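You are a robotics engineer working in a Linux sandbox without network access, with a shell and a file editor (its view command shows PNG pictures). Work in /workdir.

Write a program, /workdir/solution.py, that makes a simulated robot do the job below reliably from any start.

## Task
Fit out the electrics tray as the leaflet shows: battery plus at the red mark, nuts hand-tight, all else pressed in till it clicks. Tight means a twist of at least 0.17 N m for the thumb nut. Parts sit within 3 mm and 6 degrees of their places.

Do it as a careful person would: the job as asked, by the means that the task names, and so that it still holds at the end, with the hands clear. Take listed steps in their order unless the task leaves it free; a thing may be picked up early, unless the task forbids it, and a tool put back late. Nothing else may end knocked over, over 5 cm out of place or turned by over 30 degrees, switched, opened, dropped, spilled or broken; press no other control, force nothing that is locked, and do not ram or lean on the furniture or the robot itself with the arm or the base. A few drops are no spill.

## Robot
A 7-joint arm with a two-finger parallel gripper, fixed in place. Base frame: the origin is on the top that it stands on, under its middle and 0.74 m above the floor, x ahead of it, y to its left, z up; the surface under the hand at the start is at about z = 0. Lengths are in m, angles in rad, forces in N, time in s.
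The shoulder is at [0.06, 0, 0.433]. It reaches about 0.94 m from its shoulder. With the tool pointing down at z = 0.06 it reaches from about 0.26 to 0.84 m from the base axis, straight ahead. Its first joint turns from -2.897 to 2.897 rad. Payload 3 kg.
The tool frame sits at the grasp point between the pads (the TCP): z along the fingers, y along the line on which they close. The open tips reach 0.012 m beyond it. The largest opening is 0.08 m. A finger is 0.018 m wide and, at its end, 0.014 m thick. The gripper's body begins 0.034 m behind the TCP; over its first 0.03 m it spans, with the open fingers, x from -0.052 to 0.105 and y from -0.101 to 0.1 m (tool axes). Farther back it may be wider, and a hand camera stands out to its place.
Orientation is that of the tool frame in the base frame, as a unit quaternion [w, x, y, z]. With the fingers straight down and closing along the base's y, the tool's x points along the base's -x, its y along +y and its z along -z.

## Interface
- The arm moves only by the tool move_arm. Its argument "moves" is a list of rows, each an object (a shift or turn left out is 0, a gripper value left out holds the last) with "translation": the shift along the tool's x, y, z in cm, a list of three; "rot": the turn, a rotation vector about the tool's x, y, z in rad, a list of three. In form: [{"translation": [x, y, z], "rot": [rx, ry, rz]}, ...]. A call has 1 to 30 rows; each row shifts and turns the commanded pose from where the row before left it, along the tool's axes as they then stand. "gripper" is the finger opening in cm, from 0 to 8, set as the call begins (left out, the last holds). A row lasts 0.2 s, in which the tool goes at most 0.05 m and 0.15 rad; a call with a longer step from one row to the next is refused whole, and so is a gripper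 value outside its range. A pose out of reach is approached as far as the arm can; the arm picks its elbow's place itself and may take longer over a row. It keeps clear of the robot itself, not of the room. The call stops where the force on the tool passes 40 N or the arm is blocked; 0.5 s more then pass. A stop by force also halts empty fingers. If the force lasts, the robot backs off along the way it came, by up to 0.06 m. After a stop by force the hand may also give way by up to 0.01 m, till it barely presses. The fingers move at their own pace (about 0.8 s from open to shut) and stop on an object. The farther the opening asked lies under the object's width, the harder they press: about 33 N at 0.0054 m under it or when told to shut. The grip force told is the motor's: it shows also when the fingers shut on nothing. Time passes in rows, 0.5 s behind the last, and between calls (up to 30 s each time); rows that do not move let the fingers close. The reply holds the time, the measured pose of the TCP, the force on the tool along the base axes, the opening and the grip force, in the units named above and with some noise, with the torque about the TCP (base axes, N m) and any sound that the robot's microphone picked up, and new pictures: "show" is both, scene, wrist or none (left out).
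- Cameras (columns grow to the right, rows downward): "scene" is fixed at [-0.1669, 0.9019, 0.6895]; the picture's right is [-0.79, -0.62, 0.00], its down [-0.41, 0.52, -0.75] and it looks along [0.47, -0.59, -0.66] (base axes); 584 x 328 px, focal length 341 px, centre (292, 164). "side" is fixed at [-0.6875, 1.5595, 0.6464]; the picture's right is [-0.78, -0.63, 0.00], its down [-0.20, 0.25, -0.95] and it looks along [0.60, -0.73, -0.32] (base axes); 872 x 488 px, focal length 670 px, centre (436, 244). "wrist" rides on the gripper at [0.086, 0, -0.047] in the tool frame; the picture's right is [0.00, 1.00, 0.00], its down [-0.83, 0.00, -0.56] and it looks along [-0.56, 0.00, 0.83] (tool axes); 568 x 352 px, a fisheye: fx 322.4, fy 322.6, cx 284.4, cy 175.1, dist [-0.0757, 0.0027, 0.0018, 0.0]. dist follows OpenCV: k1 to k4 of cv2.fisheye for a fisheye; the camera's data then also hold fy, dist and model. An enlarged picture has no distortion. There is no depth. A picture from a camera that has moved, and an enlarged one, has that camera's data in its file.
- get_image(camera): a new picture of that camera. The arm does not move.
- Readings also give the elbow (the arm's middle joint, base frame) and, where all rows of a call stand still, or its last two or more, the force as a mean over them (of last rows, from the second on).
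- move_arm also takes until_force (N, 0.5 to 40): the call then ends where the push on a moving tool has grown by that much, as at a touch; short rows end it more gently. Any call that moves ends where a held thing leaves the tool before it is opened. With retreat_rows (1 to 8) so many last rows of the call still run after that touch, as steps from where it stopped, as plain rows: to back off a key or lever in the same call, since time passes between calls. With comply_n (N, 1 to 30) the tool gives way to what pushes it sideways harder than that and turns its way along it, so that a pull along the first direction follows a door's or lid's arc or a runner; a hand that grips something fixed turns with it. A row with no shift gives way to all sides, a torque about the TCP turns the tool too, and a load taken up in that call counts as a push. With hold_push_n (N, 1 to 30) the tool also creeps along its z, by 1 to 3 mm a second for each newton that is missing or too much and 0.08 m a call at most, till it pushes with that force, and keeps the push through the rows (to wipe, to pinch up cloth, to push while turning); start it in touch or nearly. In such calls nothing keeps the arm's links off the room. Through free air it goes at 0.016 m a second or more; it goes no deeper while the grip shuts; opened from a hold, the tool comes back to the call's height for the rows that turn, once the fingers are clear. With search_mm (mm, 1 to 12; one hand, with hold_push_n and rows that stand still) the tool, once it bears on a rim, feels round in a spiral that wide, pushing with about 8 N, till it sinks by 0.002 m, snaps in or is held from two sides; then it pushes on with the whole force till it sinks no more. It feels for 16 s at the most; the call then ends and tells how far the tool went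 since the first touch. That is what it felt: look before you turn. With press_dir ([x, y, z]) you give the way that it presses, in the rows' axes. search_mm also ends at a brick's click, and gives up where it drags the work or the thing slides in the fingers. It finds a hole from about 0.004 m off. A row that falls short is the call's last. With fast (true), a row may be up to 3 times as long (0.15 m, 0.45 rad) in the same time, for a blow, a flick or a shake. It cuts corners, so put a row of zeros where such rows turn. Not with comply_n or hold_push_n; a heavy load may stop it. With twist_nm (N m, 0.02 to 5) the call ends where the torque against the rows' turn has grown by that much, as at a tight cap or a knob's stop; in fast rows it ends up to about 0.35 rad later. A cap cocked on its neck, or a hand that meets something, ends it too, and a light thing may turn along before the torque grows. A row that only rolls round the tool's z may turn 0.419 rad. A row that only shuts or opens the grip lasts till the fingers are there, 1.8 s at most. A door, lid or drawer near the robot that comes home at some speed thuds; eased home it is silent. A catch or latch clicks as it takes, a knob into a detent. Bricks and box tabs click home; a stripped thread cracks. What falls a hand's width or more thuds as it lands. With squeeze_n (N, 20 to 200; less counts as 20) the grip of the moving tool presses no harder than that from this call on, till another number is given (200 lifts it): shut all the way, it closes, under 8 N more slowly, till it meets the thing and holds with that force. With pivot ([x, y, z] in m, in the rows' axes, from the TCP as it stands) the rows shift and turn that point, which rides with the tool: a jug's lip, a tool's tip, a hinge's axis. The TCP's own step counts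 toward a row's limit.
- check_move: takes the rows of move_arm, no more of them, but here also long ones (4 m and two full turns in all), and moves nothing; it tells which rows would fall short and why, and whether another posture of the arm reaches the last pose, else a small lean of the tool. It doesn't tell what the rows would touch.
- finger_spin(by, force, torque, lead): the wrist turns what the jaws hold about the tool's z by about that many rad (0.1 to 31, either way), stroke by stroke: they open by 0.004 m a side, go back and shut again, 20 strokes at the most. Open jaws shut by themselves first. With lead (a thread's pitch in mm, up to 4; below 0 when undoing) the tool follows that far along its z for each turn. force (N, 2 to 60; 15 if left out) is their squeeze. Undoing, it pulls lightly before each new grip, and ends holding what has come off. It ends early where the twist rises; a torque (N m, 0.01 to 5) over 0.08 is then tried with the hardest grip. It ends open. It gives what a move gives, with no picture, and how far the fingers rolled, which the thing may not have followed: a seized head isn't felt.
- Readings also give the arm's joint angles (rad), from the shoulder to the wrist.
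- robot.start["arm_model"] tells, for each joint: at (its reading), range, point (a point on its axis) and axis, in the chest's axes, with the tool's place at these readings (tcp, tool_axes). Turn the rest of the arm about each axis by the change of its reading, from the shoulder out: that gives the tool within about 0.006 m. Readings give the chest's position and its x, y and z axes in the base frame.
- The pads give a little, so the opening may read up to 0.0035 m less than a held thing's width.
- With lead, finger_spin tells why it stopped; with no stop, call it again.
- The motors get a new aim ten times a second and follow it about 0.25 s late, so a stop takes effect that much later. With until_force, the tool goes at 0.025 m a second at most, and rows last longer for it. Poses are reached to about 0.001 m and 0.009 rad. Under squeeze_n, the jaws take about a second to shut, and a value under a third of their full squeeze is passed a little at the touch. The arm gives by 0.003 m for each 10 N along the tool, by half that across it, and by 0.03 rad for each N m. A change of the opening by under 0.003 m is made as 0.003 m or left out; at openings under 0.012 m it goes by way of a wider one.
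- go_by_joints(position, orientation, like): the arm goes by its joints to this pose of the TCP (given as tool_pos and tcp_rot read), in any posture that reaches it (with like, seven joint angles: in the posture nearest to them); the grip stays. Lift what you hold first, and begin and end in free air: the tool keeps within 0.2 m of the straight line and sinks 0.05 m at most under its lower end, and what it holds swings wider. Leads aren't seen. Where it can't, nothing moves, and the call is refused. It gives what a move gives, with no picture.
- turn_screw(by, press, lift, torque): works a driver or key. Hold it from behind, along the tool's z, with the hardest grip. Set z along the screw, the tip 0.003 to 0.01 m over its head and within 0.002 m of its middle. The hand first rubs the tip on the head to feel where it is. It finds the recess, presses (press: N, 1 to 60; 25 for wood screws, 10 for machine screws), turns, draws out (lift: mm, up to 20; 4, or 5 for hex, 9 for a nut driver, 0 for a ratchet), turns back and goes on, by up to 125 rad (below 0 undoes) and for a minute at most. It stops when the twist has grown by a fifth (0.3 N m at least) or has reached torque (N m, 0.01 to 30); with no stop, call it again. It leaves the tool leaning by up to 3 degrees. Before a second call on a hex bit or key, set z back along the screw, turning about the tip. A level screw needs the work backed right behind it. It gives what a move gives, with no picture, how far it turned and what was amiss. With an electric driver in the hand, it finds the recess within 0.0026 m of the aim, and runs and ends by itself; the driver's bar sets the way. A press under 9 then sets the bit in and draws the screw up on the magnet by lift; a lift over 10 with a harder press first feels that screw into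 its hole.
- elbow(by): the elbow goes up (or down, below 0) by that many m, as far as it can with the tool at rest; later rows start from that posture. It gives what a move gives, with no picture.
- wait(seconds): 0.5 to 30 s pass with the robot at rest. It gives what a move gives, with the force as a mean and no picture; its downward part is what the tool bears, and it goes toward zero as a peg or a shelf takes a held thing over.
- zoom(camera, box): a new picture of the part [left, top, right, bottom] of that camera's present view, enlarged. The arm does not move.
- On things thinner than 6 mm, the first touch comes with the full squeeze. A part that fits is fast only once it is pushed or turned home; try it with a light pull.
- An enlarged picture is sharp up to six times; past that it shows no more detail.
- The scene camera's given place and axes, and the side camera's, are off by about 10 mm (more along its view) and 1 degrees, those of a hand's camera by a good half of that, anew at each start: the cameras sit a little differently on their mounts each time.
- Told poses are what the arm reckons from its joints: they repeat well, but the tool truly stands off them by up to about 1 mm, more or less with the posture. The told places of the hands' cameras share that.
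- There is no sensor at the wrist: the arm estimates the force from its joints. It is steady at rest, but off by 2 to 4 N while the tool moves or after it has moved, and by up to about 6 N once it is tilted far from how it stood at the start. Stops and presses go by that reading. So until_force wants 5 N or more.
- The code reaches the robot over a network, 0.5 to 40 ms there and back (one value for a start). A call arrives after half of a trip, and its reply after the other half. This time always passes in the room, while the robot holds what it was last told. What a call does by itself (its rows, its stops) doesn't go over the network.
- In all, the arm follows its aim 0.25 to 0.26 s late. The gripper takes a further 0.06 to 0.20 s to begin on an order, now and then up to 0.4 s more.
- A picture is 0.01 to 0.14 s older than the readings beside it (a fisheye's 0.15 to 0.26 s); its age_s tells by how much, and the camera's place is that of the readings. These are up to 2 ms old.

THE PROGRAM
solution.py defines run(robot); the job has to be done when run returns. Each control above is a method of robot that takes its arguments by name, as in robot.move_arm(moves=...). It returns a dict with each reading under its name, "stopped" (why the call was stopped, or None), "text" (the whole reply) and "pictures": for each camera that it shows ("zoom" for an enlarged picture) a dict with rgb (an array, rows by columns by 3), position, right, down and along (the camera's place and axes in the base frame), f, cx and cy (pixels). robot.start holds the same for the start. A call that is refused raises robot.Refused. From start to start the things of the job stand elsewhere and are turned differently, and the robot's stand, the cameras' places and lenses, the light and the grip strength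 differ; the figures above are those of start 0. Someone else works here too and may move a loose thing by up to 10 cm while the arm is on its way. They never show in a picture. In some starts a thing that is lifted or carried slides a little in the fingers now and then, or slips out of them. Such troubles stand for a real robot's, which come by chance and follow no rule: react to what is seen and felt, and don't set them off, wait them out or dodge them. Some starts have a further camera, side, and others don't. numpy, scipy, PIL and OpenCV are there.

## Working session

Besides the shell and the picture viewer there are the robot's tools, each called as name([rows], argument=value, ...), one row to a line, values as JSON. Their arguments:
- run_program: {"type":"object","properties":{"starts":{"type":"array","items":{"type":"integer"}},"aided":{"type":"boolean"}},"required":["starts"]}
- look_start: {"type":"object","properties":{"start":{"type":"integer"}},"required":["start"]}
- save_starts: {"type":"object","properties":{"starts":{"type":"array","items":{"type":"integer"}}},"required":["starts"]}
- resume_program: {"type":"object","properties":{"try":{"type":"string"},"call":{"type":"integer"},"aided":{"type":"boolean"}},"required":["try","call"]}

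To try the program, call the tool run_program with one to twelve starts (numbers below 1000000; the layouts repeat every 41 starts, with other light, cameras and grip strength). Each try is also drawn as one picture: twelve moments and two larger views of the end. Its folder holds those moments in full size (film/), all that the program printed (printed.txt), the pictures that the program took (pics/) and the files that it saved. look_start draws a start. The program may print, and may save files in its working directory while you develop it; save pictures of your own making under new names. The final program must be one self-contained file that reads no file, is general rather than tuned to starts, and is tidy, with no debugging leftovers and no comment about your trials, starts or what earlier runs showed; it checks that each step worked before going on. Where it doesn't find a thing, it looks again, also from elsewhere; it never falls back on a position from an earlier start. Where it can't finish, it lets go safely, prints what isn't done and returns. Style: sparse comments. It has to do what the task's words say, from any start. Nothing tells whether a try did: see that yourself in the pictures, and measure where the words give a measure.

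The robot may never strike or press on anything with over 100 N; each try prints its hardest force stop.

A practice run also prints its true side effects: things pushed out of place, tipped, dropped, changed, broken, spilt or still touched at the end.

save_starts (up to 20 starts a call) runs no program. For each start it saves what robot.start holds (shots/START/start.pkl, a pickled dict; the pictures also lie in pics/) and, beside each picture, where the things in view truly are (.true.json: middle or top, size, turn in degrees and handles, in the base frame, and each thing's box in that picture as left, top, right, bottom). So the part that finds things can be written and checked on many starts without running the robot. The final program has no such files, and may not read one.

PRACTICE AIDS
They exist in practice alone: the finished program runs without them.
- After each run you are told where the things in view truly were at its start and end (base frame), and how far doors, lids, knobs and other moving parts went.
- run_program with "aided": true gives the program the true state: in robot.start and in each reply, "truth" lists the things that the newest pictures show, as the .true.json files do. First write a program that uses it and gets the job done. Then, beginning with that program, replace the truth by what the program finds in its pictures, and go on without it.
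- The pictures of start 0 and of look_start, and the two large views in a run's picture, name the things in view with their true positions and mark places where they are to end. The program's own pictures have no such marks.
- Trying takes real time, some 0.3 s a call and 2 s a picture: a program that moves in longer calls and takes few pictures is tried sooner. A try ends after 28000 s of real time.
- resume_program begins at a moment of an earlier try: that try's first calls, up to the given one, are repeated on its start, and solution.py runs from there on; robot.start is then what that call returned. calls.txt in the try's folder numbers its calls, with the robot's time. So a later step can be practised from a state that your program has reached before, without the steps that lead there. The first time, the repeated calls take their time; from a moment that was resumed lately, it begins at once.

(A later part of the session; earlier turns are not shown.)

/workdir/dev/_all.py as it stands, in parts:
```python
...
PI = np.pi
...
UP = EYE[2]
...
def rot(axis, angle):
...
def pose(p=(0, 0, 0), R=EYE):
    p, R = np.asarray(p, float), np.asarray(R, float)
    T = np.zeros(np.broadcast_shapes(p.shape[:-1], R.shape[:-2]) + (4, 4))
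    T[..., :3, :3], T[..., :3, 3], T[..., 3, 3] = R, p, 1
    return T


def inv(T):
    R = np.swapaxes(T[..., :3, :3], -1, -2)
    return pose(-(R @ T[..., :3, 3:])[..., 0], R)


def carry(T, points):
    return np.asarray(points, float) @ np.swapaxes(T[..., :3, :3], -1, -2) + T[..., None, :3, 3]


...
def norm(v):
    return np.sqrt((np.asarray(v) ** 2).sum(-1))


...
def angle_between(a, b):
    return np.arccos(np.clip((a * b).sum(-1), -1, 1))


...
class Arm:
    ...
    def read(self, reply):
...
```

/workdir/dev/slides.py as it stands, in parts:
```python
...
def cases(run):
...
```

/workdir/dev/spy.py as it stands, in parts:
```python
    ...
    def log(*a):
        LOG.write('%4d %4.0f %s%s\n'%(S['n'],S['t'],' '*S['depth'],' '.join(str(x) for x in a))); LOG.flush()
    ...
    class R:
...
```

```bash
cd /workdir; cat > dev/slides2.py <<'E'
from slides import *
def true_base(D):
    b=inv(D['states'][0]['nominal']); a=np.round(np.arctan2(b[1,0],b[0,0])/(PI/4))*PI/4
    c=min([(285,280),(235,380),(470,68),(285,380),(285,180),(400,-4),(380,-235),(380,-285),(435,103)],key=lambda c:norm(b[:2,3]-c))
    return inv(pose((*c,0),rot(2,a)))
def cases2(run):
    L=open('/workdir/runs/%s/log.txt'%run).read()
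    E=np.array([[float(x) for x in m.split()] for m in re.findall(r'sighted.*True.*?ERR\[([^\]]*)\]',L)]).reshape(-1,3)
    off=np.median(E,0) if len(E) else np.zeros(3); B=None
    for c in cases(run):
        B=true_base(c['D']) if B is None else B
        c['true']=carry(inv(c['m']['tool']),carry(B,[np.array(c['t']['centre'])*1000])+off)[0]
        yield c
if __name__=='__main__':
  for run in sorted(os.path.basename(p) for a in sys.argv[1:] for p in glob.glob('/workdir/runs/%s_start*'%a)):
    out=[];small=[]
    for c in cases2(run):
        if c['pick'][1] or c['pick'][2]: continue
        e=c['true']-carry(inv(c['G']),[c['mid']])[0]; e2=c['true']-carry(inv(c['G2']),[c['mid']])[0]; R=c['m']['tool'][:3,:3]
        tl=np.degrees(angle_between((R@inv(c['G'])[:3,:3])[:,2],UP))
        if norm(e[::2])>2: out.append('\n     %s %d t%d>%d pre%s post%s %d/%d'%(c['kind'].name[:5],c['i'],c['pick'][0],np.degrees(np.arcsin(R[2,0])),e[::2],e2[::2],tl,c['tilt']))
        else: small.append(np.r_[e,e2])
    print(run,len(small),np.std(small,0),''.join(out))
E
cd dev; export OMP_NUM_THREADS=1 OPENBLAS_NUM_THREADS=1; python3 slides2.py 040 044 2>&1 | cut -c1-150
```

```text
040_start41 23 [0.8 1.4 0.6 1.  0.8 0.7] 
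     15 A  49 t55>-35 pre[4.2 0.5] post[ 2.6 -2.2] 0/1
     relay 92 t-30>60 pre[ 2.7 -0.5] post[ 2.2 -1.4] 0/0
     relay 94 t0>0 pre[-3.3  1.1] post[ 0.7 -0.2] 0/0
     regul 105 t0>0 pre[ 3.2 -4.8] post[ 6.3 -4.7] 0/1
     regul 109 t0>0 pre[7.1 0.8] post[0.2 1.1] 0/0
     thumb 136 t0>0 pre[-2.2  1.5] post[1.6 2.6] 0/0
040_start45 15 [1.1 0.9 0.4 0.9 0.5 0.5] 
040_start46 16 [0.8 1.  0.7 0.7 0.4 0.5] 
     30 A  15 t-20>12 pre[-3.2 -0.1] post[-0.1 -0.1] 89/87
     30 A  21 t25>0 pre[ 2.  -0.2] post[ 3.1 -2.5] 0/1
     20 A  31 t50>-29 pre[-3.8  0.1] post[-3.2  0.8] 11/11
     20 A  35 t-25>0 pre[ 2.1 -1. ] post[ 1.7 -1.6] 0/1
     10 A  40 t5>0 pre[ 2.  -1.1] post[ 1.6 -1.9] 0/5
     relay 80 t-7>-5 pre[-1.6  2.6] post[-0.1 -0.3] 89/89
     relay 82 t52>-37 pre[-1.5  1.4] post[-2.2  0.4] 0/2
     relay 87 t0>0 pre[-0.2  2.6] post[ 0.4 -0.4] 0/0
     red c 135 t30>30 pre[-0.6  3.9] post[0.4 0.3] 0/0
     black 140 t0>0 pre[-2.4 -0.7] post[ 1.4 -1.2] 0/0
040_start47 27 [0.7 1.  0.7 0.8 0.7 0.7] 
     30 A  15 t45>-33 pre[-1.1 -2. ] post[-0.8 -1.6] 11/12
     relay 120 t0>0 pre[ 1.6 -1.4] post[ 1.2 -1.5] 0/1
     ignit 134 t0>0 pre[-3.   0.1] post[-1.  -0.8] 89/90
     ignit 136 t-30>60 pre[ 1.9 -0.8] post[ 0.2 -0.1] 0/0
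040_start50 22 [1.  1.1 0.6 0.9 0.7 0.5] 
     30 A  20 t10>9 pre[ 2.4 -0.3] post[ 1.7 -1.2] 89/90
     20 A  30 t5>5 pre[2.2 1.8] post[-0.6  0.4] 89/88
     20 A  32 t45>-33 pre[-2.4  0.5] post[-1.3  0.5] 11/12
     15 A  60 t0>0 pre[ 2.  -0.6] post[ 1.6 -1.2] 90/89
     5 A f 78 t0>0 pre[0.8 2. ] post[ 1.5 -1.8] 90/93
040_start52 28 [0.8 0.7 0.9 1.  0.5 1. ] 
     30 A  15 t15>60 pre[2.  0.1] post[-1.7 -1.5] 11/11
     30 A  26 t-25>0 pre[-1.6  1.4] post[-1.5  1.4] 0/0
     20 A  31 t-20>58 pre[-1.5  1.8] post[-1.8  1.5] 11/12
     10 A  58 t45>-33 pre[-2.1  0. ] post[-1.9  0.3] 11/12
     10 A  65 t5>5 pre[-2.6  0.3] post[-2.1  1.1] 89/89
     relay 131 t-30>59 pre[ 1.9 -0.8] post[ 1.  -1.8] 0/0
     relay 141 t0>0 pre[ 0.1 10.2] post[ 0.5 10.6] 0/6
     relay 151 t2>41 pre[7.3 6.3] post[7.4 6.4] 90/88
     relay 153 t52>-37 pre[-8.4 -8.5] post[-7.9 -8. ] 0/180
     relay 158 t-37>52 pre[-0.1 -2.2] post[ 0.7 -1.5] 90/90
     relay 160 t52>-37 pre[-2.  -0.5] post[-2.  -0.5] 0/0
     red c 194 t0>0 pre[-2.3  0.6] post[-2.2  0.7] 89/90
040_start53 23 [0.8 0.4 0.6 0.5 0.4 0.6] 
     30 A  13 t-5>-5 pre[-2.   0.2] post[-1.9  0.4] 89/89
     30 A  26 t25>0 pre[-0.9  2.9] post[-1.9  1.5] 0/1
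     15 A  73 t45>-39 pre[-1.9  1.8] post[-2.1  1.5] 5/2
     15 A  77 t10>0 pre[ 1.7 -1.4] post[ 1.5 -1.7] 0/3
     5 A f 113 t-5>0 pre[ 1.7 -1.3] post[ 1.4 -1.8] 0/5
     relay 142 t0>0 pre[-0.3 -2. ] post[ 0.4 -1.2] 0/1
     regul 154 t0>0 pre[ 2.7 -1.8] post[ 2.3 -2.1] 0/0
     red c 198 t0>0 pre[-1.2  2.2] post[-1.5  1.8] 0/0
040_start63 11 [0.6 1.3 0.7 0.4 0.9 0.5] 
     30 A  13 t45>-33 pre[-1.9 -1.9] post[-1.1 -0.9] 11/11
     20 A  23 t5>-27 pre[ 1.5 -1.9] post[ 1.7 -1.7] 89/94
     15 A  48 t-10>0 pre[2.2 1.8] post[ 2.3 -1.6] 0/3
     5 A f 68 t50>-28 pre[-0.4 -2. ] post[ 0.5 -0.9] 11/11
040_start73 21 [0.8 0.9 0.6 0.7 0.5 0.4] 
     30 A  18 t45>-33 pre[-2.6  0.8] post[ 1.2 -1.2] 11/10
     30 A  24 t-25>0 pre[-2.2  0.9] post[-1.8  1.4] 0/4
     20 A  29 t-10>19 pre[-1.1 -2.6] post[-0.1 -0.9] 90/93
     5 A f 63 t45>-33 pre[-2.  -0.6] post[-1.5 -0.1] 11/12
     relay 77 t0>0 pre[-0.4 12.3] post[-0.   4.8] 0/4
     thumb 108 t0>0 pre[ 2.9 -2.1] post[ 2.4 -2.8] 0/0
040_start77 26 [0.9 1.1 0.8 0.9 0.7 0.7] 
     30 A  21 t45>-33 pre[-2.3 -1.3] post[-1.9 -0.7] 11/12
     30 A  25 t25>0 pre[2.1 0.2] post[ 3.2 -2.1] 0/0
     20 A  32 t45>-33 pre[-1.9 -1.3] post[-1.3 -0.6] 11/12
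     10 A  53 t0>0 pre[-3.5 -0.4] post[-2.7  0.6] 90/90
     15 A  66 t45>-33 pre[-2.6 -0.6] post[-1.7  0.2] 11/11
     relay 107 t0>0 pre[1.8 2.1] post[ 1.  -1.6] 0/1
     ignit 123 t-30>60 pre[2.4 0.4] post[2.3 0.3] 0/0
     bar 136 t0>0 pre[-2.5 -0.6] post[-2.3 -0.5] 90/90
     bar 138 t0>0 pre[2.1 0.2] post[ 2.  -0.1] 90/90
     bar 140 t0>0 pre[ 0.3 10.9] post[ 0.9 11.7] 89/90
     bar 150 t0>0 pre[ 1. 19.] post[ 0.8 12.6] 90/90
     bar 154 t0>0 pre[-0.7  2.1] post[-1.   1.6] 90/89
044_start104 5 [1.1 1.3 0.4 1.  0.7 0.6] 
     30 A  23 t25>-1 pre[-4.3  1.6] post[-4.5  1.6] 0/2
     30 A  33 t0>0 pre[ 2.5 -3.2] post[ 3.8 -3.7] 0/90
     30 A  39 t-20>58 pre[-2.3 -1.5] post[-2.4 -1.5] 11/12
     30 A  43 t25>0 pre[-3.3  0.1] post[ 0.2 -0. ] 0/1
     10 A  63 t-5>-5 pre[-3.5  1.1] post[-3.  2.] 89/90
     10 A  65 t45>-33 pre[2.1 0.8] post[ 1.3 -0.6] 11/11
     10 A  69 t25>0 pre[-2.7  0.1] post[-1.9  1.1] 0/0
     10 A  95 t-15>0 pre[-3.1  0.4] post[-2.3  1.6] 0/4
     5 A f 122 t-30>48 pre[-3.7  0.9] post[-3.1  1.8] 11/11
044_start118 25 [0.8 0.8 0.7 0.7 0.5 0.8] 
     30 A  22 t25>0 pre[-2.3 -0.3] post[-2.2  0.2] 0/0
     10 A  41 t-25>0 pre[-1.8 -0.9] post[-1.   0.2] 0/1
     5 A f 76 t0>0 pre[-2.5 -0.2] post[-1.7  0.8] 0/0
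     thumb 118 t0>0 pre[-2.9  0.2] post[ 3.1 -1.7] 0/0
     black 136 t0>0 pre[-2.5 -1.3] post[-2.3 -1. ] 0/0
044_start43 22 [0.9 0.8 0.7 1.1 0.5 0.7] 
     10 A  37 t-20>0 pre[-1.5  1.5] post[-1.4  1.5] 5/5
     5 A f 73 t-20>58 pre[-1.4  2. ] post[-1.8  1.4] 11/12
     5 A f 95 t-30>59 pre[-1.4  1.7] post[-1.4  1.7] 0/1
     10 A  157 t30>2 pre[2.3 1.4] post[ 3.  -1.7] 0/2
     ignit 257 t1>1 pre[-4.1  3.8] post[-1.9  2.9] 0/1
     relay 271 t-7>-7 pre[-2.2 -0.4] post[-1.1  1.1] 0/1
     20 A  289 t40>-11 pre[-2.8 -0.6] post[ 0.3 -0.4] 11/9
     relay 340 t0>0 pre[-3.6  1.1] post[ 1.  -0.2] 0/0
     regul 377 t0>0 pre[ 2.7 -0.1] post[ 2.2 -0.4] 0/0
044_start49 12 [1.  1.2 1.  1.  1.  0.8] 
     15 A  21 t0>0 pre[2.5 1.6] post[1.9 0.8] 90/88
     20 A  59 t-25>0 pre[-2.2  1.7] post[-2.7  0.9] 0/2
     regul 70 t0>0 pre[-10.    1.8] post[-2.   2.8] 0/0
     10 A  78 t0>0 pre[ 2.7 -0.3] post[ 2.4 -0.8] 89/89
     10 A  86 t-15>2 pre[-5.   1.4] post[-2.2  0.3] 0/7
     5 A f 95 t45>-33 pre[-1.9  1.2] post[-1.7  1.5] 11/12
044_start57 10 [1.  1.3 0.7 1.  1.  0.7] 
     20 A  17 t5>0 pre[-0.4  2.3] post[-0.4  2.3] 0/1
     5 A f 27 t0>0 pre[-2.5  1.7] post[-2.5  1.8] 0/1
     5 A f 36 t0>0 pre[-1.   2.3] post[-1.4 -0.7] 0/0
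     5 A f 46 t14>0 pre[ 2.  -1.1] post[ 2.2 -0.7] 0/1
     10 A  64 t-20>58 pre[-1.8  2.4] post[-1.9  2.2] 11/12
     bar 207 t-7>-7 pre[-3.9  1.9] post[-3.7  1.9] 0/1
     thumb 209 t0>0 pre[-4.6  2.1] post[-4.5  2.1] 0/0
044_start67 19 [1.  1.1 0.6 1.4 0.6 0.5] 
     30 A  41 t60>-29 pre[ 1.7 -1.5] post[ 1.5 -1.8] 0/0
     20 A  46 t0>0 pre[1.9 2.1] post[ 1.5 -1.6] 89/88
     15 A  58 t0>0 pre[-2.2 -0.5] post[-1.9 -0.1] 89/90
     15 A  64 t10>0 pre[ 0.2 -2.2] post[ 0.9 -1.1] 0/8
     5 A f 78 t10>0 pre[ 1.5 -1.7] post[ 1.5 -1.6] 0/4
     relay 87 t0>0 pre[-2.6  0.5] post[-1.9  1.6] 89/90
     relay 91 t0>0 pre[-2.2 13.8] post[-1.7 14.2] 0/3
     relay 98 t0>0 pre[ 2.2 -1.4] post[ 1.7 -1.7] 0/1
     regul 104 t0>0 pre[ 2.3 13.4] post[ 4.9 13.8] 0/5
     ignit 129 t0>0 pre[-3.3  2. ] post[-3.4  1.7] 89/89
     bar 143 t8>-2 pre[ 2.5 -1.4] post[ 2.3 -2. ] 0/0
     thumb 150 t0>0 pre[-2.4 -0.3] post[ 1.4 -0.1] 90/90
     red c 175 t0>0 pre[-1.9  0.8] post[-2.2  0.2] 0/0
     thumb 188 t-30>0 pre[-3.  -9.4] post[ 0.6 -8.2] 0/144
     thumb 196 t0>0 pre[ 6.3 -4.3] post[ 6.2 -4.5] 0/178
     thumb 206 t0>0 pre[-1.1 -2.5] post[ 2.2 -2.1] 0/174
     thumb 210 t0>0 pre[ 5.5 -6. ] post[ 6.  -5.1] 0/175
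     thumb 217 t15>0 pre[ 8.8 -7.9] post[ 9.1 -7. ] 0/167
     thumb 238 t0>0 pre[ 1.8 -1.8] post[ 1.8 -1.9] 0/0
     thumb 244 t0>0 pre[ 1.6 -2.1] post[ 2.  -1.3] 0/4
     thumb 253 t0>0 pre[-3.3 -7.4] post[-3.7 -8.1] 0/6
044_start79 9 [0.8 0.5 0.6 2.5 0.7 0.7] 
     30 A  13 t0>0 pre[-2.3 -0. ] post[-1.9  0.5] 90/91
     30 A  27 t0>0 pre[-2.2  0.2] post[-1.7  1. ] 89/87
     20 A  42 t-15>-15 pre[-2.6  0.4] post[-2.1  1.1] 89/91
     20 A  47 t55>-23 pre[2.2 0.6] post[ 1.1 -1.1] 11/11
     10 A  56 t10>10 pre[-1.8 -0.8] post[-0.7  0.4] 0/1
     15 A  65 t45>-39 pre[-1.4  2.9] post[-2.   1.8] 5/5
     10 A  72 t-20>58 pre[-2.5  0.3] post[-1.8  1.2] 11/11
044_start80 17 [1.  0.7 0.6 0.8 0.6 0.7] 
     5 A f 38 t30>-49 pre[17.7 13.5] post[17.7 13.5] 11/0
     5 A f 47 t0>0 pre[2.1 0.8] post[ 1.3 -0.2] 0/1
     10 A  225 t-10>-1 pre[-1.8  2.2] post[-2.2  1.5] 0/8
     10 A  252 t45>-33 pre[-1.3  1.7] post[-1.3  1.2] 11/11
     10 A  256 t-10>0 pre[-3.9  0.2] post[-2.3  1.4] 0/4
044_start81 21 [1.  1.6 0.6 1.1 1.  0.5] 
     30 A  13 t-20>-20 pre[-3.6  2.8] post[-3.9  2.3] 90/90
     30 A  18 t45>-33 pre[-0.3 -2. ] post[ 0.3 -1.1] 11/11
     30 A  27 t8>0 pre[-3.3  0.3] post[-4.9  0.2] 0/1
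     10 A  67 t-10>-10 pre[ 2.3 -1.2] post[ 1.7 -1.9] 0/2
     relay 105 t7>7 pre[-2.1  1.1] post[-1.7  1.5] 89/90
     relay 112 t0>0 pre[ 2.8 -0.3] post[ 2.1 -1.6] 0/1
     ignit 126 t-30>60 pre[-3.2  4.4] post[0.8 3.1] 0/1
     bar 147 t52>-37 pre[0.2 2.7] post[-0.8  1.2] 0/0
     thumb 150 t0>0 pre[ 2.1 -0.7] post[ 1.7 -1.4] 0/1
     thumb 153 t0>0 pre[ 1.8 -1.7] post[ 1.9 -1.6] 0/0
     red c 163 t0>0 pre[-1.4  1.6] post[-2.   1.1] 0/0
     red c 170 t0>0 pre[ 2.6 -0.4] post[ 2.3 -1.1] 0/0
     black 173 t0>0 pre[-1.4 -1.9] post[-1.2 -1.5] 0/0
044_start86 32 [0.9 0.9 0.7 0.8 0.5 0.7] 
     relay 77 t22>22 pre[-1.2 -1.6] post[-0.1 -0. ] 0/0
     relay 143 t0>0 pre[ 2.  -0.4] post[ 1.5 -1.1] 0/0
```

```bash
cd /workdir; cat > dev/drifts.py <<'E'
from slides2 import *
for run in sorted(os.path.basename(p) for a in sys.argv[1:] for p in glob.glob('/workdir/runs/%s_start*'%a)):
    D=spy(run); st=D['states'][0]; N=st['nominal']; B=true_base(D); out=[]
    for d,m in D['views']:
        if 'held' not in m: continue
        T0=N@d['told']; T1=m['tool']; 
        if T1[2,3]>120: continue
        out.append(np.r_[(inv(T0)@T1)[:3,3],T1[:3,3]-T0[:3,3]])
    out=np.array(out); s=np.array([-0.8,0,0.6])
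    print(run,len(out),'tool mean',out[:,:3].mean(0),'sd',out[:,:3].std(0),'sight %.1f+-%.1f'%((out[:,:3]@s).mean(),(out[:,:3]@s).std()),'board mean',out[:,3:].mean(0),'corr',st['correction'][:3,3],'nom-true',(N@inv(B))[:3,3])
E
cd dev; python3 drifts.py 040 044 | cut -c1-190; sed -n 1,400p ../src/30_seeing.py
```

```text
040_start41 97 tool mean [ 0.6  0.1 -0. ] sd [0.9 0.7 0.4] sight -0.5+-0.7 board mean [ 0.8 -0.3 -0.1] corr [ 2.9 -3.4 11.1] nom-true [-0.4  1.1  0. ]
040_start45 47 tool mean [ 0.1 -0.  -0. ] sd [0.2 0.3 0.2] sight -0.1+-0.2 board mean [-0.1  0.3 -0. ] corr [-6.5  1.3 -3.1] nom-true [0.7 0.1 0. ]
040_start46 88 tool mean [-0.   0.1 -0.1] sd [0.2 0.2 0.2] sight -0.0+-0.2 board mean [-0.1 -0.1  0.1] corr [-2.8 -1.4  8.2] nom-true [-1.3 -0.5  0. ]
040_start47 99 tool mean [-0.1 -0.  -0.2] sd [0.4 0.4 0.3] sight -0.1+-0.4 board mean [ 0.2 -0.   0.2] corr [-0.9  1.2  1.5] nom-true [-0.7  0.8  0. ]
040_start50 89 tool mean [ 0.1 -0.5 -0.1] sd [0.6 0.6 0.5] sight -0.2+-0.6 board mean [0.6 0.4 0.2] corr [ 0.3  2.  -3. ] nom-true [-1.1 -0.7  0. ]
040_start52 143 tool mean [-0.1  0.1 -0.1] sd [0.3 0.3 0.3] sight -0.0+-0.3 board mean [ 0.1 -0.2  0.1] corr [-0.8  1.4  7.2] nom-true [-0.7  0.9  0. ]
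040_start53 134 tool mean [-0.2  0.1  0. ] sd [0.4 0.5 0.3] sight 0.2+-0.4 board mean [-0.5  0.1 -0. ] corr [-1.   0.8 -4.1] nom-true [-0.3 -0.1  0. ]
040_start63 161 tool mean [0.  0.  0.2] sd [0.4 0.3 0.2] sight 0.1+-0.3 board mean [ 0.2 -0.1 -0.2] corr [ 3.8  2.4 -5.1] nom-true [-0.4 -2.4  0. ]
040_start73 75 tool mean [ 0.1  0.2 -0. ] sd [0.4 0.4 0.3] sight -0.1+-0.4 board mean [ 0.4 -0.2  0. ] corr [ 0.5  1.8 -7.2] nom-true [-1.3 -0.4  0. ]
040_start77 109 tool mean [ 0.   0.1 -0.3] sd [0.3 0.3 0.4] sight -0.2+-0.4 board mean [ 0.2 -0.   0.3] corr [  0.2  -0.5 -11.2] nom-true [-0.8  1.   0. ]
044_start104 84 tool mean [-0.   0.2  0. ] sd [0.2 0.2 0.2] sight 0.0+-0.3 board mean [-0.1 -0.2 -0. ] corr [ 2.2 -1.9 10.5] nom-true [ 1.  -0.5  0. ]
044_start118 85 tool mean [ 0.5 -0.2  0.1] sd [0.5 0.6 0.4] sight -0.3+-0.5 board mean [ 0.7 -0.1 -0.1] corr [ 0.2 -3.   4. ] nom-true [-0.2  0.6  0. ]
044_start43 286 tool mean [0.2 0.1 0.1] sd [0.3 0.3 0.2] sight -0.1+-0.2 board mean [ 0.1  0.1 -0.1] corr [-5.8 -0.1 -2.9] nom-true [-2.3 -1.3  0. ]
044_start49 130 tool mean [ 0.1 -0.1 -0.2] sd [1.  1.1 0.5] sight -0.2+-0.7 board mean [1.  0.3 0.2] corr [ 1.5 -4.3  2.4] nom-true [-0.6 -0.6  0. ]
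044_start57 287 tool mean [ 0.   0.2 -0.1] sd [0.7 0.7 0.4] sight -0.1+-0.5 board mean [0.4 0.1 0.1] corr [ -3.1  -1.5 -10.1] nom-true [ 0.5 -0.3  0. ]
044_start67 129 tool mean [ 0.2 -0.1 -0.1] sd [0.4 0.3 0.3] sight -0.2+-0.4 board mean [0.3 0.2 0.1] corr [-3.6 -5.1 -7.3] nom-true [-1.7  0.6  0. ]
044_start79 120 tool mean [0.  0.8 0.3] sd [0.5 0.7 0.2] sight 0.2+-0.4 board mean [-0.5  0.7 -0.3] corr [ -0.1  -3.7 -14.5] nom-true [ 2.3 -0.2  0. ]
044_start80 184 tool mean [ 0.1 -0.  -0.1] sd [0.6 0.4 0.3] sight -0.1+-0.5 board mean [0.6 0.1 0.1] corr [ 3.5 -0.8 -0. ] nom-true [ 0.9 -0.5  0. ]
044_start81 104 tool mean [ 0.   0.  -0.1] sd [0.3 0.3 0.3] sight -0.1+-0.3 board mean [-0.1 -0.2  0.1] corr [-0.6 -5.1  3.8] nom-true [0.7 1.4 0. ]
044_start86 136 tool mean [0. 0. 0.] sd [0.6 0.6 0.3] sight 0.0+-0.5 board mean [-0.   0.4 -0. ] corr [ -1.3  -2.6 -12.1] nom-true [-0.3  0.5  0. ]
# ---------------------------------------------------------------- seeing

class Shape:
    """Sample points on the edges and faces of boxes and turned solids.

    Toned samples have the thing's own colour, the others its accent. A face counts as an edge of area / girth.
    Marks, such as lettering, tell poses apart but are too fine to fit a pose to."""
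    CREASE, SMOOTH, FLAT, MARK, FACE = range(5)

    def __init__(self, step, girth=0):
        self.step, self.girth = step, girth
        self.solids = Boxes()
        self.p, self.t, self.n1, self.n2, self.out = (np.zeros((0, 3)) for _ in range(5))
        self.kind, self.toned, self.weight, self.fillet = (np.zeros(0) for _ in range(4))

    def add(self, p, **columns):
        self.p = np.r_[self.p, p]
        for name, value in columns.items():
            old = getattr(self, name)
            setattr(self, name, np.r_[old, np.broadcast_to(value, (len(p),) + old.shape[1:])])

    def edge(self, a, b, n1, n2, out, kind, toned, weight=1.0, fillet=0.0):
        length = norm(b - a)
        n = max(1, int(round(length / self.step)))
        self.add(a + np.outer((np.arange(n) + 0.5) / n, b - a), t=unit(b - a), n1=n1, n2=n2, out=out,
                 kind=kind, toned=toned, weight=weight * length / n, fillet=fillet)

    def face(self, points, normals, area, toned):
        if self.girth:
            self.add(points, t=UP, n1=normals, n2=normals, out=normals, kind=self.FACE, toned=toned,
                     weight=area / self.girth / len(points), fillet=0)

    def spaced(self, length):
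        n = max(1, int(length / self.step / 1.3))
        return ((np.arange(n) + 0.5) / n - 0.5) * length

    def box(self, w, d, z, x=0, y=0, toned=True, weight=1.0, fillet=0.0, faces=True):
        box = Boxes.block(w, d, z, x, y)
        c, h = box.T[0, :3, 3], box.h[0] - fillet
        for k, s1, s2 in itertools.product(range(3), (-1, 1), (-1, 1)):
            n1, n2 = s1 * EYE[(k + 1) % 3], s2 * EYE[(k + 2) % 3]
            if h[k] > 0.8:
                middle, half = c + (n1 + n2) * h, EYE[k] * h
                self.edge(middle - half, middle + half, n1, n2, unit(n1 + n2), self.CREASE, toned, weight, fillet)
        for k, side in itertools.product(range(3), (-1, 1)):
            a, b = 2 * box.h[0, [(k + 1) % 3, (k + 2) % 3]]
            if faces and min(a, b) > 3:
                points = np.roll(grid([side * box.h[0, k]], self.spaced(a), self.spaced(b)), k, 1)
                self.face(c + points, side * EYE[k], a * b * weight, toned)
        self.solids += Boxes(box.T, box.h - 1.1 * fillet)
        return self

    def patch(self, w, h, centre, across=EYE[0], normal=UP, toned=True):
        u, v, c = np.array(across, float), np.cross(normal, across), np.array(centre, float)
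        for out, far, side in ((u, w, v * h), (-u, w, v * h), (v, h, u * w), (-v, h, u * w)):
            self.edge(c + (out * far - side) / 2, c + (out * far + side) / 2, normal, normal, out, self.FLAT, toned)
        return self

    def strokes(self, a, b, along, normal, count, weight):
        self.add(np.linspace(a, b, count), t=along, n1=normal, n2=normal, out=np.cross(along, normal),
                 kind=self.MARK, toned=False, weight=2 * weight / count, fillet=0)
        return self

    def circle(self, r, z, x, y, n1, n2, kind, toned, weight=1.0):
        a = around(max(12, int(2 * PI * r / self.step)))
        radial = np.c_[np.cos(a), np.sin(a), 0 * a]
        n1, n2 = (radial * n[0] + UP * n[1] for n in (n1, n2))
        self.add(radial * r + (x, y, z), t=np.cross(UP, radial), n1=n1, n2=n2,
                 out=radial if kind == self.FLAT else unit(n1 + n2), kind=kind, toned=toned,
                 weight=weight * 2 * PI * r / len(a), fillet=0)

    def ring(self, d, z, x=0, y=0, facing=1, toned=False, weight=1.0):
        self.circle(d / 2, z, x, y, (0, facing), (0, facing), self.FLAT, toned, weight)
        return self

    def turned(self, profile, x=0, y=0, toned=True):
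        """A solid of revolution; the profile lists (diameter, z) from the foot up."""
        rz = np.array(profile, float) / (2, 1)
        normals = [(0, -1)] + [unit(np.array([v[1], -v[0]])) for v in np.diff(rz, axis=0)] + [(0, 1)]
        for i, (r, z) in enumerate(rz):
            self.circle(r, z, x, y, normals[i], normals[i + 1], self.CREASE, toned)
        for (r, z0), (r1, z1) in zip(rz, rz[1:]):
            if r == r1:
                self.solids += Boxes.drum(1.84 * r, (z0, z1), x, y)
                for a in around(32):
                    n, n1, n2 = rot(2, a + np.array([0, -PI / 32, PI / 32]))[:, :, 0]
                    self.edge(n * r + (x, y, z0), n * r + (x, y, z1), n1, n2, n, self.SMOOTH, toned)
                radial = rot(2, around(10))[:, :, 0]
                for z in self.spaced(z1 - z0) + (z0 + z1) / 2:
                    self.face(radial * r + (x, y, z), radial, 2 * PI * r * (z1 - z0) / len(self.spaced(z1 - z0)), toned)
        for (r, z), facing in ((rz[0], -UP), (rz[-1], UP)):
            self.face(rot(2, around(6))[:, :, 0] * 0.7 * r + (x, y, z), facing, PI * r * r, toned)
        return self

    def seen_from(self, eye):
        """Which samples show from the eye (or from each of several), and which lie on the outline."""
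        sight = eye[..., None, :] - self.p
        a, b = (sight * self.n1).sum(-1) > 0, (sight * self.n2).sum(-1) > 0
        shown = np.where(self.kind == self.SMOOTH, a != b, a | b)
        index = np.nonzero(shown)
        eyes = np.broadcast_to(eye[..., None, :], sight.shape)[index]
        shown[index] = ~self.solids.hide(self.p[index[-1]], eyes)
        return shown, (a != b) | (self.kind == self.FLAT)


def sample(image, uv):
    uv = uv.astype(np.float32)
    flat = uv.reshape(len(uv), -1, 2)
    return cv2.remap(image, flat, None, cv2.INTER_LINEAR, borderMode=cv2.BORDER_REPLICATE).reshape(
        uv.shape[:-1] + image.shape[2:])


class View:
    """Enlarged wrist pictures from one place, joined into one pinhole picture."""

    def __init__(self, pictures, told, opening):
        first = pictures[0]
        self.told, self.opening = told, opening
        axes = Rotation.from_matrix(np.transpose([first['right'], first['down'], first['along']])).as_matrix()
        self.mount = pose(np.array(first['position']) * 1000, axes)
        self.f = min(p['f'] for p in pictures)
        frames = np.array([(np.array([[0, 0], p['rgb'].shape[1::-1]]) - (p['cx'], p['cy'])) / p['f']
                           for p in pictures]) * self.f
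        corner = frames[:, 0].min(0)
        size = tuple(int(v) for v in np.round(frames[:, 1].max(0) - corner))
        self.c = -corner - 0.5
        total, weight = np.zeros(size[::-1] + (3,), np.float32), np.zeros(size[::-1], np.float32)
        for p, frame in zip(pictures, frames):
            k = self.f / p['f']
            M = np.c_[np.eye(2) * k, frame[0] - corner + 0.5 * k - 0.5]
            ramps = [np.minimum(np.arange(n) + 1, n - np.arange(n)) for n in p['rgb'].shape[:2]]
            w = cv2.warpAffine(np.outer(*ramps).astype(np.float32), M, size)
            total += cv2.warpAffine(p['rgb'], M, size, borderMode=cv2.BORDER_REPLICATE) * w[..., None]
            weight += w
        self.valid = (weight > 0).astype(np.uint8)
        self.rgb = (total / np.maximum(weight, 1e-6)[..., None] + 0.5).astype(np.uint8)
        self.T, self.middle = self.mount, None
        self.blockers = Boxes()
        self.gains = np.ones(3, np.float32)

    @property
    def eye(self):
        return self.T[:3, 3]

    def pixel(self, points):
        """Pixels of points that are given in the camera's frame."""
        return points[..., :2] / np.maximum(points[..., 2:], 1) * self.f + self.c

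    def project(self, points):
        return self.pixel(carry(inv(self.T), points))

    def holds(self, uv):
        size = np.array(self.valid.shape[::-1])
        i = np.clip(uv, 0, size - 1).astype(int)
        return ((uv > 2) & (uv < size - 3)).all(-1) & (self.valid[i[..., 1], i[..., 0]] > 0)

    def on_level(self, uv, z):
        rays = np.c_[(np.reshape(uv, (-1, 2)) - self.c) / self.f, np.ones(np.size(uv) // 2)] @ self.T[:3, :3].T
        return self.eye + rays * ((z - self.eye[2]) / rays[:, 2])[:, None]

    def plan(self, xs, ys, z):
        """The picture laid flat on the level z, and where it is valid."""
        X, Y = np.meshgrid(xs, ys)
        uv = self.project(np.stack([X, Y, np.broadcast_to(z, X.shape)], -1))
        return sample(self.rgb, uv), self.holds(uv)


HUES = {'red': [(1, 0.55, -0.24)],
        'orange': [(1.6, -0.15, -0.55), (-1, -0.55, 0.3)],
        'yellow': [(-1.5, -1, -0.3), (1, 0, 0.15), (-3, 0, 0.55)],
        'brass': [(-0.6, -1.3, -0.5), (-2, 0, 0.75), (2, 0, 0)],
        'green': [(-0.8, -0.5, -0.25), (-1, 0, -0.08)],
        'blue': [(-0.6, 0.7, -0.22)]}


def tone(rgb, colour):
    """Above zero where a white-balanced picture has the colour."""
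    if colour == 'bright':
        return np.log(rgb.max(-1) + 14)
    level = np.log(rgb + (16 if colour in HUES else 4))
    u, v = level[..., 0] - level[..., 1], level[..., 2] - level[..., 1]
    if colour in HUES:
        return np.clip(np.min([a * u + b * v + c for a, b, c in HUES[colour]], 0), -0.35, 0.6)
    grey = np.maximum(1.6 * (0.14 - np.hypot(u, v)), -0.45)
    return grey if colour == 'grey' else np.maximum(grey, 0.6 * np.minimum(3.5 - level[..., 0], 0.5))


def belief(tones):
    return np.clip(0.5 + tones * 5, 0, 1)


class Patch:
    """The piece of a view round one thing, at a fixed number of mm to a pixel."""
    BINS, FINE = 8, 2048

    def __init__(self, view, centre, radius, colour, grain=0.3, blockers=Boxes(), accent='grey'):
        self.view = view
        self.blockers = view.blockers + blockers
        middle = carry(inv(view.T), [centre])[0]
        scale = middle[2] / view.f / grain
        scale = scale if scale < 0.9 else 1.0
        half = radius * view.f * norm(middle) / middle[2] ** 2
        size = view.rgb.shape[1::-1]
        lo = np.clip(view.pixel(middle) - half, 0, np.subtract(size, 40)).astype(int)
        hi = np.maximum(np.clip(view.pixel(middle) + half, 0, size).astype(int), lo + 40)
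        rgb = view.rgb[lo[1]:hi[1], lo[0]:hi[0]] * view.gains
        rgb = cv2.GaussianBlur(cv2.resize(rgb, None, fx=scale, fy=scale, interpolation=cv2.INTER_AREA), (0, 0), 0.7)
        self.f, self.c = view.f * scale, (view.c + 0.5 - lo) * scale - 0.5
        self.grain = middle[2] / self.f
        tones = tone(rgb, colour)
        self.image = np.dstack([(v * self.FINE).astype(np.int16) for v in (np.log(rgb + 14), tones)])
        self.beliefs = np.dstack([(belief(v) * 255).astype(np.uint8) for v in (tone(rgb, accent), tones)])
        self.maps = {}

    def pixel(self, points):
        return points[..., :2] / np.maximum(points[..., 2:], 1) * self.f + self.c

    def outline(self, shape, M, index, rim):
        """Camera-frame points, outward picture normals and weights of samples; M takes the shape to the camera."""
        R = np.swapaxes(M[..., :3, :3], -1, -2)
        p, t, out = shape.p[index] @ R + M[..., None, :3, 3], shape.t[index] @ R, shape.out[index] @ R
        across = np.cross(t, unit(p))
        n = unit(across) * np.where((across * out).sum(-1) < 0, -1, 1)[..., None]
        lit = 0.35 + 0.65 * np.maximum(out @ self.view.T[2, :3], 0)
        weight = np.where(shape.kind[index] == shape.FACE, abs((out * unit(p)).sum(-1)) * lit,
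                          norm(across) * np.where(rim & (shape.toned[index] > 0), 1, 0.5))
        p = p + np.where(rim[..., None], n, out) * shape.fillet[index][:, None]
        return p, unit(n[..., :2]), weight * shape.weight[index]

    def showing(self, shape, M, faces):
        shown, rim = shape.seen_from(inv(M)[:3, 3])
        index = np.nonzero(shown & ((shape.kind == shape.FACE) == faces))[0]
        p, n, weight = self.outline(shape, M, index, rim[index])
        uv = self.pixel(p)
        keep = ((uv > 1) & (uv < np.array(self.image.shape[1::-1]) - 2)).all(-1) & self.view.holds(self.view.pixel(p))
        if len(self.blockers.h) and len(p):
            keep &= ~self.blockers.hide(carry(self.view.T, p), self.view.eye, 0.4)
        return index[keep], p[keep], n[keep], weight[keep], rim[index][keep]

    def marks(self, shape, M, reach):
        """For each edge sample that shows, the nearest good edge along its normal."""
        index, p, n, weight, rim = self.showing(shape, M, False)
        if len(index) < 2:
            return None
        span = max(1, int(round(reach / self.grain)))
        s = np.arange(-span - 2, span + 3)
        line = self.pixel(p)[:, None] + n[:, None] * s[:, None]
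        along = n[:, None, ::-1] * (1, -1)
        profile = np.mean([sample(self.image, line + along * k) for k in (-1.5, 0, 1.5)], 0) / self.FINE
        slope = (profile[:, 2:] - profile[:, :-2]) / 2
        plain, toned = norm(slope[..., :3]), -slope[..., 3]
        signed = (rim & (shape.toned[index] > 0))[:, None]
        strength = np.where(signed, np.maximum(0.4 * plain + toned, 0), plain)
        left, mid, right = strength[:, :-2], strength[:, 1:-1], strength[:, 2:]
        quality = mid ** 2 / (mid ** 2 + 0.03 ** 2) * ((mid >= left) & (mid >= right))
        best = (quality * np.sqrt(mid / mid.max(1, keepdims=True).clip(1e-6))
                * np.exp(-0.7 * (s[2:-2] / span) ** 2)).argmax(1)
        a, b, c, quality = (v[np.arange(len(p)), best] for v in (left, mid, right, quality))
        offset = s[2:-2][best] + np.clip(0.5 * (c - a) / np.maximum(2 * b - a - c, 1e-6), -0.5, 0.5)
        return dict(p=carry(inv(M), p), n=n, at=(self.pixel(p) * n).sum(1) + offset, mm=p[:, 2] / self.f,
                    offset=offset, quality=quality, weight=weight, firm=shape.kind[index] != shape.MARK)

    def edges(self, r):
        """Maps of edges by direction, spread over r pixels: plain ones, and ones where the tone falls."""
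        gx, gy = (cv2.Sobel(self.image, cv2.CV_32F, *d, scale=0.125 / self.FINE) for d in ((1, 0), (0, 1)))
        disc = cv2.getStructuringElement(cv2.MORPH_ELLIPSE, (2 * r + 1, 2 * r + 1))

        def layer(e, energy, faint):
            m = (e / (energy + 1e-6)) ** 4 * e / (e + faint ** 2)
            m = cv2.GaussianBlur(cv2.dilate(cv2.GaussianBlur(m, (0, 0), 0.8), disc), (0, 0), 0.6 * r)
            return (m * 250 + 0.5).astype(np.uint8)

        ways = rot(2, around(2 * self.BINS))[:, :2, 0].astype(np.float32)
        xx, xy, yy = ((a[..., :3] * b[..., :3]).sum(2) for a, b in ((gx, gx), (gx, gy), (gy, gy)))
        plain = [layer(c * c * xx + 2 * c * s * xy + s * s * yy, xx + yy, 0.04) for c, s in ways[:self.BINS]]
        gx, gy = gx[..., 3].copy(), gy[..., 3].copy()
        return plain, [layer(np.maximum(-c * gx - s * gy, 0) ** 2, gx ** 2 + gy ** 2, 0.06) for c, s in ways]

    def evidence(self, slack):
        """Maps, in hundredths, for plain edges, for the outline and for colours; slack is the leeway in mm."""
        if slack not in self.maps:
            r = max(1, int(round(slack / self.grain * 0.6)))
            plain, toned = self.edges(r)
            dull, busy = (np.mean(maps, 0, np.float32) for maps in (plain, toned))
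            layers = itertools.chain(
                (0.4 * (m - 0.5 * dull) - 15 for m in plain * 2),
                (0.2 * (m - 0.5 * dull) + 0.32 * (t - 0.5 * busy) - 20 for m, t in zip(plain * 2, toned)),
                (m * (80 / 255) - 35 for m in cv2.GaussianBlur(self.beliefs, (0, 0), 0.6 * r).transpose(2, 0, 1)))
            uv = np.indices(dull.shape, np.float32)[::-1].transpose(1, 2, 0)
            valid = self.view.holds((uv - self.c) * self.view.f / self.f + self.view.c)
            valid[[0, -1]] = valid[:, [0, -1]] = False
            self.maps = {slack: np.array([np.rint(m * valid).astype(np.int8) for m in layers])}
        return self.maps[slack]

    def sweep(self, shape, poses, shifts, slack):
        """The evidence for every pose at every shift."""
        if len(poses) > 120:
            return np.concatenate([self.sweep(shape, half, shifts, slack) for half in np.array_split(poses, 2)])
        maps = self.evidence(slack)
        _, rows, columns = maps.shape
        M = inv(self.view.T) @ poses
        shown, rim = shape.seen_from(inv(M)[:, :3, 3])
        p, n, weight = self.outline(shape, M, slice(None), rim)
        toned = shape.toned > 0
        layer = np.round(np.arctan2(n[..., 1], n[..., 0]) * self.BINS / PI).astype(int) % (2 * self.BINS)
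        layer = np.where(shape.kind == shape.FACE, 4 * self.BINS + toned, layer + 2 * self.BINS * (rim & toned))
        owner = np.nonzero(shown)[0]
        x, y, z = np.ascontiguousarray(p[shown].T, np.float32)
        layer, weight = (layer[shown] * rows * columns).astype(np.int32), weight[shown] / 100
        scores = np.zeros((len(poses), len(shifts)), np.float32)
        for j, (dx, dy, dz) in enumerate((shifts @ self.view.T[:3, :3]).astype(np.float32)):
            k = np.float32(self.f) / (z + dz)
            u = np.clip((x + dx) * k + np.float32(self.c[0] + 0.5), 0, columns - 1).astype(np.int32)
            v = np.clip((y + dy) * k + np.float32(self.c[1] + 0.5), 0, rows - 1).astype(np.int32)
            scores[:, j] = np.bincount(owner, maps.take(layer + v * columns + u) * weight, len(poses))
        return scores


def align(shape, patches, place, spread, reaches, x=None):
    """Adjusts the numbers x, each expected within its spread, till the shape's edges meet the pictures'.

    place(x) gives the shape's pose in each patch's camera frame."""
    spread = np.array(spread, float)
    x = np.zeros(len(spread)) if x is None else np.array(x, float)
    for reach in reaches:
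        found = [(i, patch, patch.marks(shape, M, reach)) for i, (patch, M) in enumerate(zip(patches, place(x)))]
        found = [item for item in found if item[2]]
        if not found:
            break

        def misses(x):
            M = place(x)
            return np.concatenate([((patch.pixel(carry(M[i], m['p'])) * m['n']).sum(1) - m['at']) * m['mm']
                                   for i, patch, m in found])

        trust = np.concatenate([m['quality'] * m['weight'] * m['firm'] for _, _, m in found]) / 8
        r = misses(x)
        J = np.transpose([(misses(x + d) - r) * 1e3 for d in np.diag(spread * 1e-3)])
        step = np.zeros(len(x))
        for sigma in np.maximum(reach * np.array([1, 0.5, 0.35, 0.25]), 0.12):
            w = trust / sigma ** 2 / (1 + ((r + J @ step) / sigma) ** 2) ** 1.5
            step = np.linalg.solve(J.T * w @ J + np.eye(len(x)), -(J.T * w @ r) - x / spread)
        x = x + step * spread
    return x


def fit(shape, patches, T, spread, reaches, centre=np.zeros(3)):
    cameras = inv(np.array([patch.view.T for patch in patches]))
    return moved(T, align(shape, patches, lambda x: cameras @ moved(T, x, centre), spread, reaches), centre)


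def support(shape, patches, T):
    """How much of the shape the pictures confirm at this pose, and how much of it should show."""
    good = due = 0.0
    for patch in patches:
        M = inv(patch.view.T) @ T
        m = patch.marks(shape, M, 0.9)
        if m:
            good += (m['weight'] * m['quality'] / (1 + (m['offset'] * m['mm'] / 0.6) ** 4)).sum()
            due += m['weight'].sum()
        index, p, _, weight, _ = patch.showing(shape, M, True)
        if len(index):
            beliefs = sample(patch.beliefs, patch.pixel(p)[:, None])[:, 0] / 255
            good += weight @ np.where(shape.toned[index], beliefs[:, 1], beliefs[:, 0])
            due += weight.sum()
    return good, due


def grid(*axes):
    return np.array(list(itertools.product(*axes)), float)


def steps(reach, step):
    return np.arange(-round(reach / step), round(reach / step) + 1) * step
```

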